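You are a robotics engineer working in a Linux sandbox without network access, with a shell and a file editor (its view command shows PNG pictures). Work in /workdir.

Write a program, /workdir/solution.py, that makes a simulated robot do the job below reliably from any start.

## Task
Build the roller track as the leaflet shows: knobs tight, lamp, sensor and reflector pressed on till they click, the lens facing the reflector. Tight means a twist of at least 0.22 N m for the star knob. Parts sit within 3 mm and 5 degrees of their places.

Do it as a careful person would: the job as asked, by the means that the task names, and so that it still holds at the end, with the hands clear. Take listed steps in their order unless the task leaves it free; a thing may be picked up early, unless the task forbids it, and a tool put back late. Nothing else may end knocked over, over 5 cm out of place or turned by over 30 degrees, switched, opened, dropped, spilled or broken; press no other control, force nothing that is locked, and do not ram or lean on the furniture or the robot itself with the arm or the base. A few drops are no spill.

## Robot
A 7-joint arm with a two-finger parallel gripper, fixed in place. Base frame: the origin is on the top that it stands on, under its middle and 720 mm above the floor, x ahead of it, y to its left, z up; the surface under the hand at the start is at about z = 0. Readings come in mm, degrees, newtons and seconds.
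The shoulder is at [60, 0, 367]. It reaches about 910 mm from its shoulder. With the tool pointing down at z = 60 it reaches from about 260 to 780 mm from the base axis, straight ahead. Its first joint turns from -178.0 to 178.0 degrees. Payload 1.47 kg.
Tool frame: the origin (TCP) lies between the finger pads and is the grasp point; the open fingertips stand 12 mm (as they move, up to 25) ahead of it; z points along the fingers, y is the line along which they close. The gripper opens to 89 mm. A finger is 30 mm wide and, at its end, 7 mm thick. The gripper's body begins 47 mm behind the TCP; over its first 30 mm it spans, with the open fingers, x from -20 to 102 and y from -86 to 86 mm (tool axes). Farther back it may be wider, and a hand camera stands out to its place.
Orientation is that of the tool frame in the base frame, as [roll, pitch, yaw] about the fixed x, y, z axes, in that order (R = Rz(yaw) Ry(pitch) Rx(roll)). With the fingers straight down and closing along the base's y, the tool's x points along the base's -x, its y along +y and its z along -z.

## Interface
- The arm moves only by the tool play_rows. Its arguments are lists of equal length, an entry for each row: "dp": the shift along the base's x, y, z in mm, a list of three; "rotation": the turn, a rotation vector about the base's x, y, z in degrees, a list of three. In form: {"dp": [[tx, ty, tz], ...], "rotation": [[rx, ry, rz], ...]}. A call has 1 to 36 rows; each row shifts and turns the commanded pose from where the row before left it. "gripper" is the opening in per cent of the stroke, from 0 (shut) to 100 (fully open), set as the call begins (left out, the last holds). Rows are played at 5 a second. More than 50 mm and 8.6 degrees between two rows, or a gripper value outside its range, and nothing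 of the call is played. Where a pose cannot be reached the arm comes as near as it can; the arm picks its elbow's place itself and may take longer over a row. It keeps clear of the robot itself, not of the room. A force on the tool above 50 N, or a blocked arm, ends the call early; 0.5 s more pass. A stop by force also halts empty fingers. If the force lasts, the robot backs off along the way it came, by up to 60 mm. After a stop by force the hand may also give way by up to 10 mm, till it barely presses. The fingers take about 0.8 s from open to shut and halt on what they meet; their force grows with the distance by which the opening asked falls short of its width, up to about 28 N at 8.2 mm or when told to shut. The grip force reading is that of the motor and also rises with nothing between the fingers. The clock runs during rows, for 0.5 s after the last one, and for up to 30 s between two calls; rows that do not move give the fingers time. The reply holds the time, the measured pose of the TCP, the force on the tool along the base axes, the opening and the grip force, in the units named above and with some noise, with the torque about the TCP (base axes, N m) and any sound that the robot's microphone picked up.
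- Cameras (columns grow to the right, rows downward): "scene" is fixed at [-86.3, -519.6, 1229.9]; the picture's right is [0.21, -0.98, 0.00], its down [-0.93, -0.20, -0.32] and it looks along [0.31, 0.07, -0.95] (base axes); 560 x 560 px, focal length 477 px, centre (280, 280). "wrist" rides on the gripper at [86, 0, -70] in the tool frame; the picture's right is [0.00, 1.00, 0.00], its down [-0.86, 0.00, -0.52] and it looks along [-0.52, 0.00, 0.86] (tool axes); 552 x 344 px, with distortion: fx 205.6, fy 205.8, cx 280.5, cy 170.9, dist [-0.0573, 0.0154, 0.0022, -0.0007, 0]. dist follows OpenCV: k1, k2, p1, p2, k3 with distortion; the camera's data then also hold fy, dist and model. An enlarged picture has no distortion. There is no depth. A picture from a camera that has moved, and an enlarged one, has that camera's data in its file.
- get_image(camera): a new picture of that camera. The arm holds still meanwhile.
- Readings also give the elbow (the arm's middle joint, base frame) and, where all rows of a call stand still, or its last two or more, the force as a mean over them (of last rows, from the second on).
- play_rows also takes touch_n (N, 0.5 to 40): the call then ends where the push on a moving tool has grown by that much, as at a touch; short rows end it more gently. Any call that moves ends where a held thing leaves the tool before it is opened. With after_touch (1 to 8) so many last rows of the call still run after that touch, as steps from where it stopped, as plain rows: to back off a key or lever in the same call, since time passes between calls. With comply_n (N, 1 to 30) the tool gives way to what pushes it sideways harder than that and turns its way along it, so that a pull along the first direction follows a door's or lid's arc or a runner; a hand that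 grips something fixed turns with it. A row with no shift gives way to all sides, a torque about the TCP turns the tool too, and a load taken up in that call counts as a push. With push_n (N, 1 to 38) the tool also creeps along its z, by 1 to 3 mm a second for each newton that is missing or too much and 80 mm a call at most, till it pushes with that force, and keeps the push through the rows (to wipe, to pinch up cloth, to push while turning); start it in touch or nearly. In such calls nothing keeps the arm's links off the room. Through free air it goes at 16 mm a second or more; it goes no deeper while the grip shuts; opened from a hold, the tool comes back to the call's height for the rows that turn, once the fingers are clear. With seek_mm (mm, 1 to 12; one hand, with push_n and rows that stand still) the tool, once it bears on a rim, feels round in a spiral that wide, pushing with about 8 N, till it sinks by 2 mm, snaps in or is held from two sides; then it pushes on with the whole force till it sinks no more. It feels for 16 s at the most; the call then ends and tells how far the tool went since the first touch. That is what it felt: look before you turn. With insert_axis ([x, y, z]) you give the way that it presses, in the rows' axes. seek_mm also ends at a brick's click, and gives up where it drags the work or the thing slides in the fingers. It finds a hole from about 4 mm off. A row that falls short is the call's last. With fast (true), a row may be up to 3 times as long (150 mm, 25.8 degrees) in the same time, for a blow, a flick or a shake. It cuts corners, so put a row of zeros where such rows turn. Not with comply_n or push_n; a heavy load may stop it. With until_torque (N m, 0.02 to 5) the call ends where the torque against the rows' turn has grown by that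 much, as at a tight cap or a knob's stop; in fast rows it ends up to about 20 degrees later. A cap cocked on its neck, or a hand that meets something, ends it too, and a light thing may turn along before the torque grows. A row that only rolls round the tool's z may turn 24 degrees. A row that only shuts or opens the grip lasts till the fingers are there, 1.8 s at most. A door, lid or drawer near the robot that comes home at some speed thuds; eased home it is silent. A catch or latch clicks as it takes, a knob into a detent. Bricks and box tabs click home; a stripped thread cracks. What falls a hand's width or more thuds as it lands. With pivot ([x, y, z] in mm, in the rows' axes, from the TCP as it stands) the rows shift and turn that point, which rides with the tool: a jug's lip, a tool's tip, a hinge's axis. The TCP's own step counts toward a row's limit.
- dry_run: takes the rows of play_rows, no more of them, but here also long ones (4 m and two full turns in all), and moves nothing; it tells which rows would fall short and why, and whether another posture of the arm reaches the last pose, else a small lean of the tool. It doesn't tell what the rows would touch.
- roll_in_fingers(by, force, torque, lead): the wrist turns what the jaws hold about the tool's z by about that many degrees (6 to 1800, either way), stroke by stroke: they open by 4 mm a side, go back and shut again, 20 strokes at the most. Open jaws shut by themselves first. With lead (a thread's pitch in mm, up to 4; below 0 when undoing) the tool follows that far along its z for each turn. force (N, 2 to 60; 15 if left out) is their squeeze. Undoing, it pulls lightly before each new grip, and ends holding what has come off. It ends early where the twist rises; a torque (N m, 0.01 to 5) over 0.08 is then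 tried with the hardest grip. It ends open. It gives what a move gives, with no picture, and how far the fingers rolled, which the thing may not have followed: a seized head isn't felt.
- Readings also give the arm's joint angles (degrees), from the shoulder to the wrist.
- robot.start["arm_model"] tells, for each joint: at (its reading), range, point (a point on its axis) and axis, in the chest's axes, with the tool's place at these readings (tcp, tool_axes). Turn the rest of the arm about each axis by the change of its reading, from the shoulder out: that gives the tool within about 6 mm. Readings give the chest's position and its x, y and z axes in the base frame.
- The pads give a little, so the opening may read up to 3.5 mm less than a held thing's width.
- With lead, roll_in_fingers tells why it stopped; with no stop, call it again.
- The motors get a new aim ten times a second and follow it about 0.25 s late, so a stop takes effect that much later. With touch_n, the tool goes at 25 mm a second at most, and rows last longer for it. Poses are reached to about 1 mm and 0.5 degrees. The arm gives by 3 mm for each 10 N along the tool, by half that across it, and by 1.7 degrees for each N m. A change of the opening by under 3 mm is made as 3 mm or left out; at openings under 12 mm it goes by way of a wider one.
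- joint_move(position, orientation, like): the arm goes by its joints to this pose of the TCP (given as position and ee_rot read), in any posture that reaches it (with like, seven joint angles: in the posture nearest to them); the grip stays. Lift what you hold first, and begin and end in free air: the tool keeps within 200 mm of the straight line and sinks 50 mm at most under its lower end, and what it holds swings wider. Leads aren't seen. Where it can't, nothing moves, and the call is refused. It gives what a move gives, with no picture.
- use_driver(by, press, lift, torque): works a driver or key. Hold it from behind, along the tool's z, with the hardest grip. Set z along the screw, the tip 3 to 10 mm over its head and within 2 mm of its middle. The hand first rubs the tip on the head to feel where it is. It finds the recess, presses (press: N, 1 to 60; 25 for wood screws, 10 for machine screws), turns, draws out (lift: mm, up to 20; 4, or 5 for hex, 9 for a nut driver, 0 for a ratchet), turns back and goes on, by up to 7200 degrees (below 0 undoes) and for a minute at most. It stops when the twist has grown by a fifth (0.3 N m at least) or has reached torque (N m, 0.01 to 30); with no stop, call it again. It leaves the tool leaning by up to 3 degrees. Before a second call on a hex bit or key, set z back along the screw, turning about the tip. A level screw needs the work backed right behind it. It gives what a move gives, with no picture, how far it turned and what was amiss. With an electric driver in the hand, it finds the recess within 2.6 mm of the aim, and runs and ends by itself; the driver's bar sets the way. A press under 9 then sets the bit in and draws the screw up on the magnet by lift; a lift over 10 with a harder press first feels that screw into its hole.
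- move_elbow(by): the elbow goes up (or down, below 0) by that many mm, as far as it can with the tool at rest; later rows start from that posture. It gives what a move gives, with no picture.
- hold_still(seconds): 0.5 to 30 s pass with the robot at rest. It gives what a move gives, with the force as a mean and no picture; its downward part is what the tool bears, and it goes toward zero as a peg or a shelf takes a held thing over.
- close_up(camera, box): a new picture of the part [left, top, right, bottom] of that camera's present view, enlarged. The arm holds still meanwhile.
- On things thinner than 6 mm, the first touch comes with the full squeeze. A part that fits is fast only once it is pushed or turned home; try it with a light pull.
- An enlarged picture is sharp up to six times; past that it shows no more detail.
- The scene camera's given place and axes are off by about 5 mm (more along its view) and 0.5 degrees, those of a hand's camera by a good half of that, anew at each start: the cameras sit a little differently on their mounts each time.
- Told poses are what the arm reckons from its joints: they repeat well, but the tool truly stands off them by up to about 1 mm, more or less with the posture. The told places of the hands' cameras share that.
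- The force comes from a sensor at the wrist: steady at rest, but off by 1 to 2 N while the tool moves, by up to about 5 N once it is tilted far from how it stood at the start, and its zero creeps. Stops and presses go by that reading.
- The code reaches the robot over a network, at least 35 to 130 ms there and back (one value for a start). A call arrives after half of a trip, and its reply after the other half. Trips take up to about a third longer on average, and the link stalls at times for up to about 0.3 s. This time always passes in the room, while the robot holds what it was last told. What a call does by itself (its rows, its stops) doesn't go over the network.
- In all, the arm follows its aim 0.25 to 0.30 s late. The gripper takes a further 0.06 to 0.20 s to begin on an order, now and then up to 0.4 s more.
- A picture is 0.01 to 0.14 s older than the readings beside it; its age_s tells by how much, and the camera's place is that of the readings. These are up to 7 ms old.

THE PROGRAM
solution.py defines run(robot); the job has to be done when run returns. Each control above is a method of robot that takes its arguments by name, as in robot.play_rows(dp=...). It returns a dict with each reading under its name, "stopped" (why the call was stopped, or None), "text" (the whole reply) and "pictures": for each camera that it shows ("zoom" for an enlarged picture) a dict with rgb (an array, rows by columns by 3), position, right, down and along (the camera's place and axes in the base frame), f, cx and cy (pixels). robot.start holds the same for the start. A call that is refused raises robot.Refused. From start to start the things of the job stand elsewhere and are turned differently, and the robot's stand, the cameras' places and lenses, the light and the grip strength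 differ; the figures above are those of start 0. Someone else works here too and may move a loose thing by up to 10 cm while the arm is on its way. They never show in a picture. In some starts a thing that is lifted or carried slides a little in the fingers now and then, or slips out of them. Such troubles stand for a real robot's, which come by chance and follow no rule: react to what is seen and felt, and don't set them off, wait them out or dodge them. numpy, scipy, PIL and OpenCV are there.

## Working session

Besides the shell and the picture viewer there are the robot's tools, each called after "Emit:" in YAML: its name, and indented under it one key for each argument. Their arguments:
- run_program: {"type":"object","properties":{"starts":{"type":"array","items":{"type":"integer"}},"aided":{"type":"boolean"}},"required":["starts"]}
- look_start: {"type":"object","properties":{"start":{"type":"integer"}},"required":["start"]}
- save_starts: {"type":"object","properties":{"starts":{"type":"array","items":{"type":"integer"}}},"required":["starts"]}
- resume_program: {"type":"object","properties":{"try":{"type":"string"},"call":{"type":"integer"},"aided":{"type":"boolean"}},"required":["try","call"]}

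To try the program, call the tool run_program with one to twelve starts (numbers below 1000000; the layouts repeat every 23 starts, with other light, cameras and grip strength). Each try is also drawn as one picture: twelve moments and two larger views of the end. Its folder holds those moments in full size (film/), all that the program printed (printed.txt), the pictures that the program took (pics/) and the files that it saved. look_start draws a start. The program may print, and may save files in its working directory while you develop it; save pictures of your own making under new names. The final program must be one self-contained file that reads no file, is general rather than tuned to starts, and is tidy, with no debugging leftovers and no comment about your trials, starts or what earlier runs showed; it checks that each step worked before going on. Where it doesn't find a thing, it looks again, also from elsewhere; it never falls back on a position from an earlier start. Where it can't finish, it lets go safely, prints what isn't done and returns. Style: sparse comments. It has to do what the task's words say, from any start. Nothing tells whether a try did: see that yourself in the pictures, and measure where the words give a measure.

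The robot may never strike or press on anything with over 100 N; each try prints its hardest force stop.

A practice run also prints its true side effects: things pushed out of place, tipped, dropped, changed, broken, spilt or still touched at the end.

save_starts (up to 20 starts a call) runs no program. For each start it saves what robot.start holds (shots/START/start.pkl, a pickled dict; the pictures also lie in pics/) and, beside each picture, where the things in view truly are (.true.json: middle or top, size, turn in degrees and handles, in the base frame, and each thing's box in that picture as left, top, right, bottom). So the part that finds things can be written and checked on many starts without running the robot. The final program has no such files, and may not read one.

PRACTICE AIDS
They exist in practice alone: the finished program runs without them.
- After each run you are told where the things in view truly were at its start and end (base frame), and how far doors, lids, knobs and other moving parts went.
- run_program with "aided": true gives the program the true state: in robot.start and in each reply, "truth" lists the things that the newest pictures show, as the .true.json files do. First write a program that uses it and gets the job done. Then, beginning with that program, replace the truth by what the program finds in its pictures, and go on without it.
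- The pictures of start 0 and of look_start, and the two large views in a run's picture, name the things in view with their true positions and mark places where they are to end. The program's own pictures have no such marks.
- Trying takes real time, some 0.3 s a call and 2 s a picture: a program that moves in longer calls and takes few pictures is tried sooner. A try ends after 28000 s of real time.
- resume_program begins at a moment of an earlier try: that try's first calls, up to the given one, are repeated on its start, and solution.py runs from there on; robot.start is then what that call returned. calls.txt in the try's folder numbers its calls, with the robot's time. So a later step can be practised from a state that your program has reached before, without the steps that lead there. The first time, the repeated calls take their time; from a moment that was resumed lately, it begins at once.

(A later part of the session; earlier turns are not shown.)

Emit:
run_program:
  starts: [70,71,72,73,74,75,76,77]

```text
start 70: the program ran to its end; ended at 1727 s after 787 calls; force stops 1, the hardest at 50 N; side effects: none; picture: runs/031_start70/film.png
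truly, at the start (base frame, mm): steel roller middle [245.0, 95.0, 21.0], turned -90.0 degrees; steel roller middle [245.0, 33.0, 21.0], turned -90.0 degrees; steel roller middle [245.0, -29.0, 21.0], turned -90.0 degrees; steel roller middle [552.0, 85.0, 15.0], turned -59.0 degrees; steel roller middle [386.0, 31.0, 21.0], turned 171.0 degrees; brake roller middle [297.0, -320.0, 15.0], turned 15.0 degrees; guide rail middle [422.0, -253.0, 11.0], turned -94.0 degrees; guide rail middle [466.0, -578.0, 11.0], turned -18.0 degrees; end stop middle [398.0, -744.0, 23.0], turned 178.0 degrees; star knob middle [428.0, -454.0, 18.0], turned 48.0 degrees; star knob middle [260.0, -648.0, 18.0], turned -145.0 degrees; star knob middle [236.0, -717.0, 18.0], turned 39.0 degrees; star knob middle [81.0, -757.0, 18.0], turned -48.0 degrees; light sensor middle [160.0, -450.0, 25.0], turned -138.0 degrees; reflector middle [257.0, -446.0, 27.0], turned 55.0 degrees; signal lamp middle [151.0, -600.0, 26.0], turned 85.0 degrees
truly, at the end (base frame, mm): steel roller middle [283.0, -315.0, 44.0], turned -90.0 degrees; steel roller middle [283.0, -265.0, 44.0], turned -90.0 degrees; steel roller middle [284.0, -213.0, 44.0], turned -90.0 degrees; steel roller middle [284.0, -160.0, 44.0], turned -90.0 degrees; steel roller middle [283.0, -367.0, 44.0], turned 90.0 degrees; brake roller middle [283.0, -419.0, 44.0], turned 90.0 degrees; guide rail middle [204.0, -291.0, 63.0], turned 90.0 degrees; guide rail middle [364.0, -291.0, 63.0], turned -90.0 degrees; end stop middle [283.0, -490.0, 75.0], turned -90.0 degrees; star knob middle [369.0, -200.0, 73.0], turned 117.0 degrees; star knob middle [369.0, -380.0, 73.0], turned -135.0 degrees; star knob middle [197.0, -200.0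, 73.0], turned -9.0 degrees; star knob middle [197.0, -380.0, 73.0], turned 10.0 degrees; light sensor middle [198.0, -458.0, 77.0], turned -91.0 degrees; reflector middle [369.0, -458.0, 79.0], turned -90.0 degrees; signal lamp middle [369.0, -120.0, 78.0], turned 159.0 degrees
Looking again, because the steel roller slipped out.

start 71: the program ran to its end; ended at 1572 s after 743 calls; force stops 0; side effects: none; picture: runs/031_start71/film.png
truly, at the start (base frame, mm): steel roller middle [272.0, -78.0, 15.0], turned -87.0 degrees; steel roller middle [245.0, 33.0, 21.0], turned -90.0 degrees; steel roller middle [102.0, -248.0, 15.0], turned 179.0 degrees; steel roller middle [472.0, 168.0, 15.0], turned 70.0 degrees; steel roller middle [401.0, 33.0, 21.0], turned -90.0 degrees; brake roller middle [401.0, -29.0, 21.0], turned -90.0 degrees; guide rail middle [429.0, -247.0, 11.0], turned -101.0 degrees; guide rail middle [430.0, -579.0, 11.0], turned 93.0 degrees; end stop middle [278.0, -276.0, 23.0], turned 174.0 degrees; star knob middle [267.0, -786.0, 18.0], turned -71.0 degrees; star knob middle [268.0, -391.0, 18.0], turned 137.0 degrees; star knob middle [320.0, -554.0, 18.0], turned -137.0 degrees; star knob middle [76.0, -571.0, 18.0], turned -134.0 degrees; light sensor middle [566.0, -528.0, 25.0], turned 0.0 degrees; reflector middle [163.0, -557.0, 27.0], turned 2.0 degrees; signal lamp middle [204.0, -640.0, 26.0], turned 17.0 degrees
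truly, at the end (base frame, mm): steel roller middle [281.0, -368.0, 44.0], turned -90.0 degrees; steel roller middle [283.0, -264.0, 44.0], turned -90.0 degrees; steel roller middle [283.0, -160.0, 44.0], turned -90.0 degrees; steel roller middle [283.0, -211.0, 44.0], turned 90.0 degrees; steel roller middle [283.0, -317.0, 44.0], turned -90.0 degrees; brake roller middle [283.0, -421.0, 44.0], turned -90.0 degrees; guide rail middle [203.0, -290.0, 63.0], turned 90.0 degrees; guide rail middle [363.0, -291.0, 63.0], turned -90.0 degrees; end stop middle [283.0, -490.0, 75.0], turned 90.0 degrees; star knob middle [197.0, -380.0, 73.0], turned -10.0 degrees; star knob middle [197.0, -200.0, 73.0], turned -76.0 degrees; star knob middle [369.0, -200.0, 73.0], turned 1.0 degrees; star knob middle [369.0, -380.0, 73.0], turned -140.0 degrees; light sensor middle [198.0, -458.0, 77.0], turned -90.0 degrees; reflector middle [369.0, -458.0, 79.0], turned -90.0 degrees; signal lamp middle [369.0, -120.0, 78.0], turned 76.0 degrees
Looking again, because there is no way to grip the steel roller.

start 72: the program ran to its end; ended at 1681 s after 769 calls; force stops 0; side effects: none; picture: runs/031_start72/film.png
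truly, at the start (base frame, mm): steel roller middle [245.0, 195.0, 21.0], turned -90.0 degrees; steel roller middle [245.0, 133.0, 21.0], turned -90.0 degrees; steel roller middle [245.0, 71.0, 21.0], turned -90.0 degrees; steel roller middle [562.0, 176.0, 15.0], turned 97.0 degrees; steel roller middle [401.0, 133.0, 21.0], turned -90.0 degrees; brake roller middle [401.0, 71.0, 21.0], turned -90.0 degrees; guide rail middle [434.0, -146.0, 11.0], turned 86.0 degrees; guide rail middle [452.0, -465.0, 11.0], turned -90.0 degrees; end stop middle [364.0, -418.0, 23.0], turned -91.0 degrees; star knob middle [360.0, -535.0, 18.0], turned 27.0 degrees; star knob middle [306.0, -330.0, 18.0], turned 165.0 degrees; star knob middle [98.0, -275.0, 18.0], turned -34.0 degrees; star knob middle [130.0, -444.0, 18.0], turned -159.0 degrees; light sensor middle [227.0, -522.0, 25.0], turned 68.0 degrees; reflector middle [134.0, -675.0, 27.0], turned -22.0 degrees; signal lamp middle [550.0, -613.0, 26.0], turned -151.0 degrees
truly, at the end (base frame, mm): steel roller middle [283.0, -216.0, 44.0], turned -90.0 degrees; steel roller middle [284.0, -165.0, 44.0], turned -90.0 degrees; steel roller middle [283.0, -112.0, 44.0], turned 90.0 degrees; steel roller middle [283.0, -60.0, 44.0], turned 90.0 degrees; steel roller middle [284.0, -268.0, 44.0], turned -90.0 degrees; brake roller middle [283.0, -319.0, 44.0], turned -90.0 degrees; guide rail middle [204.0, -189.0, 63.0], turned 90.0 degrees; guide rail middle [363.0, -190.0, 63.0], turned -90.0 degrees; end stop middle [284.0, -391.0, 75.0], turned -90.0 degrees; star knob middle [197.0, -100.0, 73.0], turned -10.0 degrees; star knob middle [197.0, -280.0, 73.0], turned -30.0 degrees; star knob middle [369.0, -100.0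, 73.0], turned 136.0 degrees; star knob middle [369.0, -280.0, 73.0], turned -121.0 degrees; light sensor middle [198.0, -358.0, 77.0], turned -90.0 degrees; reflector middle [369.0, -358.0, 79.0], turned -90.0 degrees; signal lamp middle [369.0, -20.0, 78.0], turned -91.0 degrees
Looking again, because the steel roller slipped out.
Looking again, because the steel roller slipped out.

start 73: the program ran to its end; ended at 1878 s after 818 calls; force stops 1, the hardest at 50 N; side effects: none; picture: runs/031_start73/film.png
truly, at the start (base frame, mm): steel roller middle [245.0, 95.0, 21.0], turned -90.0 degrees; steel roller middle [58.0, -196.0, 15.0], turned -55.0 degrees; steel roller middle [324.0, -83.0, 15.0], turned 90.0 degrees; steel roller middle [420.0, 142.0, 20.0], turned 4.0 degrees; steel roller middle [401.0, 33.0, 21.0], turned -90.0 degrees; brake roller middle [287.0, -222.0, 15.0], turned -25.0 degrees; guide rail middle [428.0, -272.0, 11.0], turned -96.0 degrees; guide rail middle [431.0, -637.0, 11.0], turned -169.0 degrees; end stop middle [86.0, -664.0, 23.0], turned 82.0 degrees; star knob middle [106.0, -332.0, 18.0], turned 27.0 degrees; star knob middle [93.0, -475.0, 18.0], turned 107.0 degrees; star knob middle [312.0, -453.0, 18.0], turned -113.0 degrees; star knob middle [314.0, -354.0, 18.0], turned -129.0 degrees; light sensor middle [231.0, -725.0, 25.0], turned -108.0 degrees; reflector middle [232.0, -588.0, 27.0], turned -170.0 degrees; signal lamp middle [360.0, -766.0, 26.0], turned 22.0 degrees
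truly, at the end (base frame, mm): steel roller middle [284.0, -316.0, 44.0], turned -90.0 degrees; steel roller middle [283.0, -211.0, 44.0], turned 90.0 degrees; steel roller middle [283.0, -368.0, 44.0], turned 90.0 degrees; steel roller middle [283.0, -159.0, 44.0], turned -90.0 degrees; steel roller middle [283.0, -264.0, 44.0], turned -90.0 degrees; brake roller middle [283.0, -419.0, 44.0], turned 90.0 degrees; guide rail middle [203.0, -290.0, 63.0], turned 90.0 degrees; guide rail middle [363.0, -290.0, 63.0], turned -90.0 degrees; end stop middle [284.0, -491.0, 75.0], turned 90.0 degrees; star knob middle [369.0, -200.0, 73.0], turned -179.0 degrees; star knob middle [197.0, -200.0, 73.0], turned 102.0 degrees; star knob middle [369.0, -380.0, 73.0], turned -23.0 degrees; star knob middle [197.0, -380.0, 73.0], turned -151.0 degrees; light sensor middle [198.0, -458.0, 77.0], turned -90.0 degrees; reflector middle [369.0, -458.0, 79.0], turned -90.0 degrees; signal lamp middle [369.0, -120.0, 78.0], turned 28.0 degrees
Looking again, because the fingers missed the star knob.
Looking again, because the guide rail slipped out.

start 74: the program ran to its end; ended at 1444 s after 673 calls; force stops 0; side effects: none; picture: runs/031_start74/film.png
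truly, at the start (base frame, mm): steel roller middle [245.0, 95.0, 21.0], turned -90.0 degrees; steel roller middle [245.0, 33.0, 21.0], turned -90.0 degrees; steel roller middle [89.0, -263.0, 15.0], turned 131.0 degrees; steel roller middle [401.0, 95.0, 21.0], turned -90.0 degrees; steel roller middle [401.0, 33.0, 21.0], turned -90.0 degrees; brake roller middle [401.0, -29.0, 21.0], turned -90.0 degrees; guide rail middle [420.0, -223.0, 11.0], turned -84.0 degrees; guide rail middle [500.0, -607.0, 11.0], turned -97.0 degrees; end stop middle [68.0, -621.0, 23.0], turned -170.0 degrees; star knob middle [424.0, -479.0, 18.0], turned -6.0 degrees; star knob middle [240.0, -549.0, 18.0], turned -53.0 degrees; star knob middle [134.0, -541.0, 18.0], turned 170.0 degrees; star knob middle [355.0, -726.0, 18.0], turned 155.0 degrees; light sensor middle [63.0, -358.0, 25.0], turned 84.0 degrees; reflector middle [127.0, -597.0, 27.0], turned -47.0 degrees; signal lamp middle [152.0, -482.0, 26.0], turned -64.0 degrees
truly, at the end (base frame, mm): steel roller middle [284.0, -367.0, 44.0], turned -90.0 degrees; steel roller middle [284.0, -316.0, 44.0], turned -90.0 degrees; steel roller middle [283.0, -160.0, 44.0], turned 90.0 degrees; steel roller middle [283.0, -265.0, 44.0], turned -90.0 degrees; steel roller middle [282.0, -212.0, 44.0], turned -90.0 degrees; brake roller middle [283.0, -421.0, 44.0], turned -90.0 degrees; guide rail middle [203.0, -291.0, 63.0], turned 90.0 degrees; guide rail middle [363.0, -289.0, 63.0], turned -90.0 degrees; end stop middle [284.0, -489.0, 75.0], turned -90.0 degrees; star knob middle [369.0, -380.0, 73.0], turned 45.0 degrees; star knob middle [369.0, -200.0, 73.0], turned 62.0 degrees; star knob middle [197.0, -200.0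, 73.0], turned 162.0 degrees; star knob middle [197.0, -380.0, 73.0], turned -93.0 degrees; light sensor middle [198.0, -458.0, 77.0], turned -90.0 degrees; reflector middle [369.0, -458.0, 79.0], turned -90.0 degrees; signal lamp middle [369.0, -120.0, 78.0], turned -19.0 degrees
Looking again, because the fingers missed the guide rail.

start 75: the program ran to its end; ended at 1399 s after 655 calls; force stops 0; side effects: none; picture: runs/031_start75/film.png
truly, at the start (base frame, mm): steel roller middle [177.0, 170.0, 21.0], turned -45.0 degrees; steel roller middle [221.0, 126.0, 21.0], turned -45.0 degrees; steel roller middle [414.0, -28.0, 15.0], turned 10.0 degrees; steel roller middle [365.0, 412.0, 15.0], turned -79.0 degrees; steel roller middle [331.0, 236.0, 21.0], turned -45.0 degrees; brake roller middle [375.0, 192.0, 21.0], turned -45.0 degrees; guide rail middle [550.0, 75.0, 11.0], turned -42.0 degrees; guide rail middle [863.0, -80.0, 11.0], turned 116.0 degrees; end stop middle [381.0, -305.0, 23.0], turned 92.0 degrees; star knob middle [358.0, -172.0, 18.0], turned -160.0 degrees; star knob middle [514.0, -387.0, 18.0], turned 129.0 degrees; star knob middle [623.0, -448.0, 18.0], turned -120.0 degrees; star knob middle [658.0, -340.0, 18.0], turned -38.0 degrees; light sensor middle [734.0, -149.0, 25.0], turned -149.0 degrees; reflector middle [567.0, -158.0, 27.0], turned 53.0 degrees; signal lamp middle [736.0, -384.0, 26.0], turned -143.0 degrees
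truly, at the end (base frame, mm): steel roller middle [532.0, -131.0, 44.0], turned -45.0 degrees; steel roller middle [457.0, -58.0, 44.0], turned -45.0 degrees; steel roller middle [383.0, 17.0, 44.0], turned 135.0 degrees; steel roller middle [420.0, -20.0, 44.0], turned -45.0 degrees; steel roller middle [494.0, -93.0, 44.0], turned -45.0 degrees; brake roller middle [568.0, -168.0, 44.0], turned -45.0 degrees; guide rail middle [534.0, -19.0, 63.0], turned -45.0 degrees; guide rail middle [419.0, -133.0, 63.0], turned 135.0 degrees; end stop middle [617.0, -218.0, 75.0], turned 135.0 degrees; star knob middle [473.0, 49.0, 73.0], turned -19.0 degrees; star knob middle [351.0, -73.0, 73.0], turned 132.0 degrees; star knob middle [479.0, -200.0, 73.0], turned -106.0 degrees; star knob middle [600.0, -78.0, 73.0], turned -31.0 degrees; light sensor middle [535.0, -254.0, 77.0], turned -45.0 degrees; reflector middle [656.0, -133.0, 79.0], turned -45.0 degrees; signal lamp middle [416.0, 106.0, 78.0], turned -97.0 degrees
Looking again, because the fingers missed the end stop.

start 76: the program ran to its end; ended at 1618 s after 748 calls; force stops 0; side effects: none; picture: runs/031_start76/film.png
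truly, at the start (base frame, mm): steel roller middle [245.0, 95.0, 21.0], turned -90.0 degrees; steel roller middle [245.0, 33.0, 21.0], turned -90.0 degrees; steel roller middle [245.0, -29.0, 21.0], turned -90.0 degrees; steel roller middle [401.0, 95.0, 21.0], turned -90.0 degrees; steel roller middle [401.0, 33.0, 21.0], turned -90.0 degrees; brake roller middle [401.0, -29.0, 21.0], turned -90.0 degrees; guide rail middle [440.0, -229.0, 11.0], turned -84.0 degrees; guide rail middle [449.0, -622.0, 11.0], turned -88.0 degrees; end stop middle [283.0, -388.0, 23.0], turned 52.0 degrees; star knob middle [90.0, -289.0, 18.0], turned 6.0 degrees; star knob middle [139.0, -720.0, 18.0], turned 147.0 degrees; star knob middle [215.0, -607.0, 18.0], turned 34.0 degrees; star knob middle [129.0, -445.0, 18.0], turned 37.0 degrees; light sensor middle [121.0, -774.0, 25.0], turned 66.0 degrees; reflector middle [134.0, -579.0, 27.0], turned -62.0 degrees; signal lamp middle [594.0, -513.0, 26.0], turned 135.0 degrees
truly, at the end (base frame, mm): steel roller middle [283.0, -369.0, 44.0], turned -90.0 degrees; steel roller middle [284.0, -263.0, 44.0], turned -90.0 degrees; steel roller middle [283.0, -159.0, 44.0], turned -90.0 degrees; steel roller middle [284.0, -213.0, 44.0], turned -90.0 degrees; steel roller middle [284.0, -316.0, 44.0], turned -90.0 degrees; brake roller middle [283.0, -420.0, 44.0], turned -90.0 degrees; guide rail middle [364.0, -289.0, 63.0], turned -90.0 degrees; guide rail middle [204.0, -291.0, 63.0], turned 90.0 degrees; end stop middle [283.0, -489.0, 75.0], turned 90.0 degrees; star knob middle [369.0, -200.0, 73.0], turned 177.0 degrees; star knob middle [197.0, -380.0, 73.0], turned 130.0 degrees; star knob middle [197.0, -200.0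, 73.0], turned 43.0 degrees; star knob middle [369.0, -380.0, 73.0], turned 42.0 degrees; light sensor middle [198.0, -458.0, 77.0], turned -90.0 degrees; reflector middle [369.0, -458.0, 79.0], turned -90.0 degrees; signal lamp middle [369.0, -120.0, 78.0], turned 135.0 degrees
Looking again, because the guide rail slipped out.
Looking again, because the guide rail slipped out.
Looking again, because the reflector slipped out.

start 77: the program ran to its end; ended at 1484 s after 673 calls; force stops 0; side effects: none; picture: runs/031_start77/film.png
truly, at the start (base frame, mm): steel roller middle [245.0, 95.0, 21.0], turned -90.0 degrees; steel roller middle [570.0, 132.0, 15.0], turned -42.0 degrees; steel roller middle [245.0, -29.0, 21.0], turned -90.0 degrees; steel roller middle [401.0, 95.0, 21.0], turned -90.0 degrees; steel roller middle [401.0, 33.0, 21.0], turned -90.0 degrees; brake roller middle [401.0, -29.0, 21.0], turned -90.0 degrees; guide rail middle [439.0, -311.0, 11.0], turned 86.0 degrees; guide rail middle [507.0, -633.0, 11.0], turned -114.0 degrees; end stop middle [283.0, -637.0, 23.0], turned 29.0 degrees; star knob middle [190.0, -773.0, 18.0], turned 175.0 degrees; star knob middle [116.0, -472.0, 18.0], turned -134.0 degrees; star knob middle [109.0, -573.0, 18.0], turned 106.0 degrees; star knob middle [264.0, -356.0, 18.0], turned -5.0 degrees; light sensor middle [196.0, -603.0, 25.0], turned 168.0 degrees; reflector middle [324.0, -421.0, 27.0], turned -7.0 degrees; signal lamp middle [356.0, -562.0, 26.0], turned 12.0 degrees
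truly, at the end (base frame, mm): steel roller middle [284.0, -369.0, 44.0], turned -90.0 degrees; steel roller middle [284.0, -211.0, 44.0], turned -90.0 degrees; steel roller middle [284.0, -263.0, 44.0], turned -90.0 degrees; steel roller middle [282.0, -160.0, 44.0], turned -90.0 degrees; steel roller middle [282.0, -316.0, 44.0], turned -90.0 degrees; brake roller middle [284.0, -420.0, 44.0], turned -90.0 degrees; guide rail middle [363.0, -290.0, 63.0], turned -90.0 degrees; guide rail middle [204.0, -291.0, 63.0], turned 90.0 degrees; end stop middle [284.0, -491.0, 75.0], turned 90.0 degrees; star knob middle [197.0, -380.0, 73.0], turned -88.0 degrees; star knob middle [369.0, -200.0, 73.0], turned -3.0 degrees; star knob middle [369.0, -380.0, 73.0], turned 99.0 degrees; star knob middle [197.0, -200.0, 73.0], turned -20.0 degrees; light sensor middle [198.0, -458.0, 77.0], turned -90.0 degrees; reflector middle [369.0, -458.0, 79.0], turned -90.0 degrees; signal lamp middle [369.0, -120.0, 78.0], turned 57.0 degrees
Looking again, because the fingers missed the star knob.
```

```bash
cd /workdir && ls runs/031_start70 && head -c 1500 runs/031_start70/calls.txt; echo; grep -n -i "force\|stop" runs/031_start70/calls.txt | head -20; cat runs/031_start70/printed.txt; ls runs/031_start70/pics | wc -l
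```

```text
calls.txt
film
film.png
pics
printed.txt
solution.py
1 1.1 s play_rows
2 3.3 s joint_move
3 4.4 s hold_still
4 4.4 s close_up
5 4.5 s close_up
6 6.7 s joint_move
7 7.8 s hold_still
8 7.8 s close_up
9 7.9 s close_up
10 9.5 s joint_move
11 10.6 s hold_still
12 10.6 s close_up
13 10.7 s close_up
14 12.1 s joint_move
15 13.2 s hold_still
16 13.2 s close_up
17 13.3 s close_up
18 15.4 s joint_move
19 16.5 s hold_still
20 16.6 s close_up
21 16.7 s close_up
22 21.0 s joint_move
23 22.1 s hold_still
24 22.1 s close_up
25 22.2 s close_up
26 23.8 s joint_move
27 24.8 s hold_still
28 24.9 s close_up
29 25.0 s close_up
30 27.2 s joint_move
31 28.2 s hold_still
32 28.3 s close_up
33 28.4 s close_up
34 29.8 s joint_move
35 30.9 s hold_still
36 30.9 s close_up
37 31.0 s close_up
38 33.2 s joint_move
39 34.3 s hold_still
40 34.4 s close_up
41 34.5 s close_up
42 68.7 s play_rows
43 69.6 s move_elbow
44 70.7 s hold_still
45 70.7 s close_up
46 74.2 s play_rows
47 75.1 s move_elbow
48 76.2 s hold_still
49 76.2 s close_up
50 79.7 s play_rows
51 80.8 s move_elbow
52 81.8 s hold_still
53 81.9 s close_up
54 85.3 s play_rows
55 86.8 s move_elbow
56 87.8 s hold_still
57 87.9 s close_up
58 98.9 s play_rows
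59 100.0 s hold_still
60 100.0 s close_up
61 103.7 s play_rows
62 105.6 s play_rows
63 108.1 s play_rows
64 109.3 s play_rows
65 113.0 s play_rows
66 114.1 s hold_still
67 114.2 s close_up
68 147.5 s play_rows
69 148.6 s move_elbow
70 149.7 s hold_still
71 149.8 s close_up
72 150.8 s play_rows
73 153.9 s play_rows
74 155.1 s play_rows
75 156.9 s play_ro
Looking again, because the steel roller slipped out.
260
```

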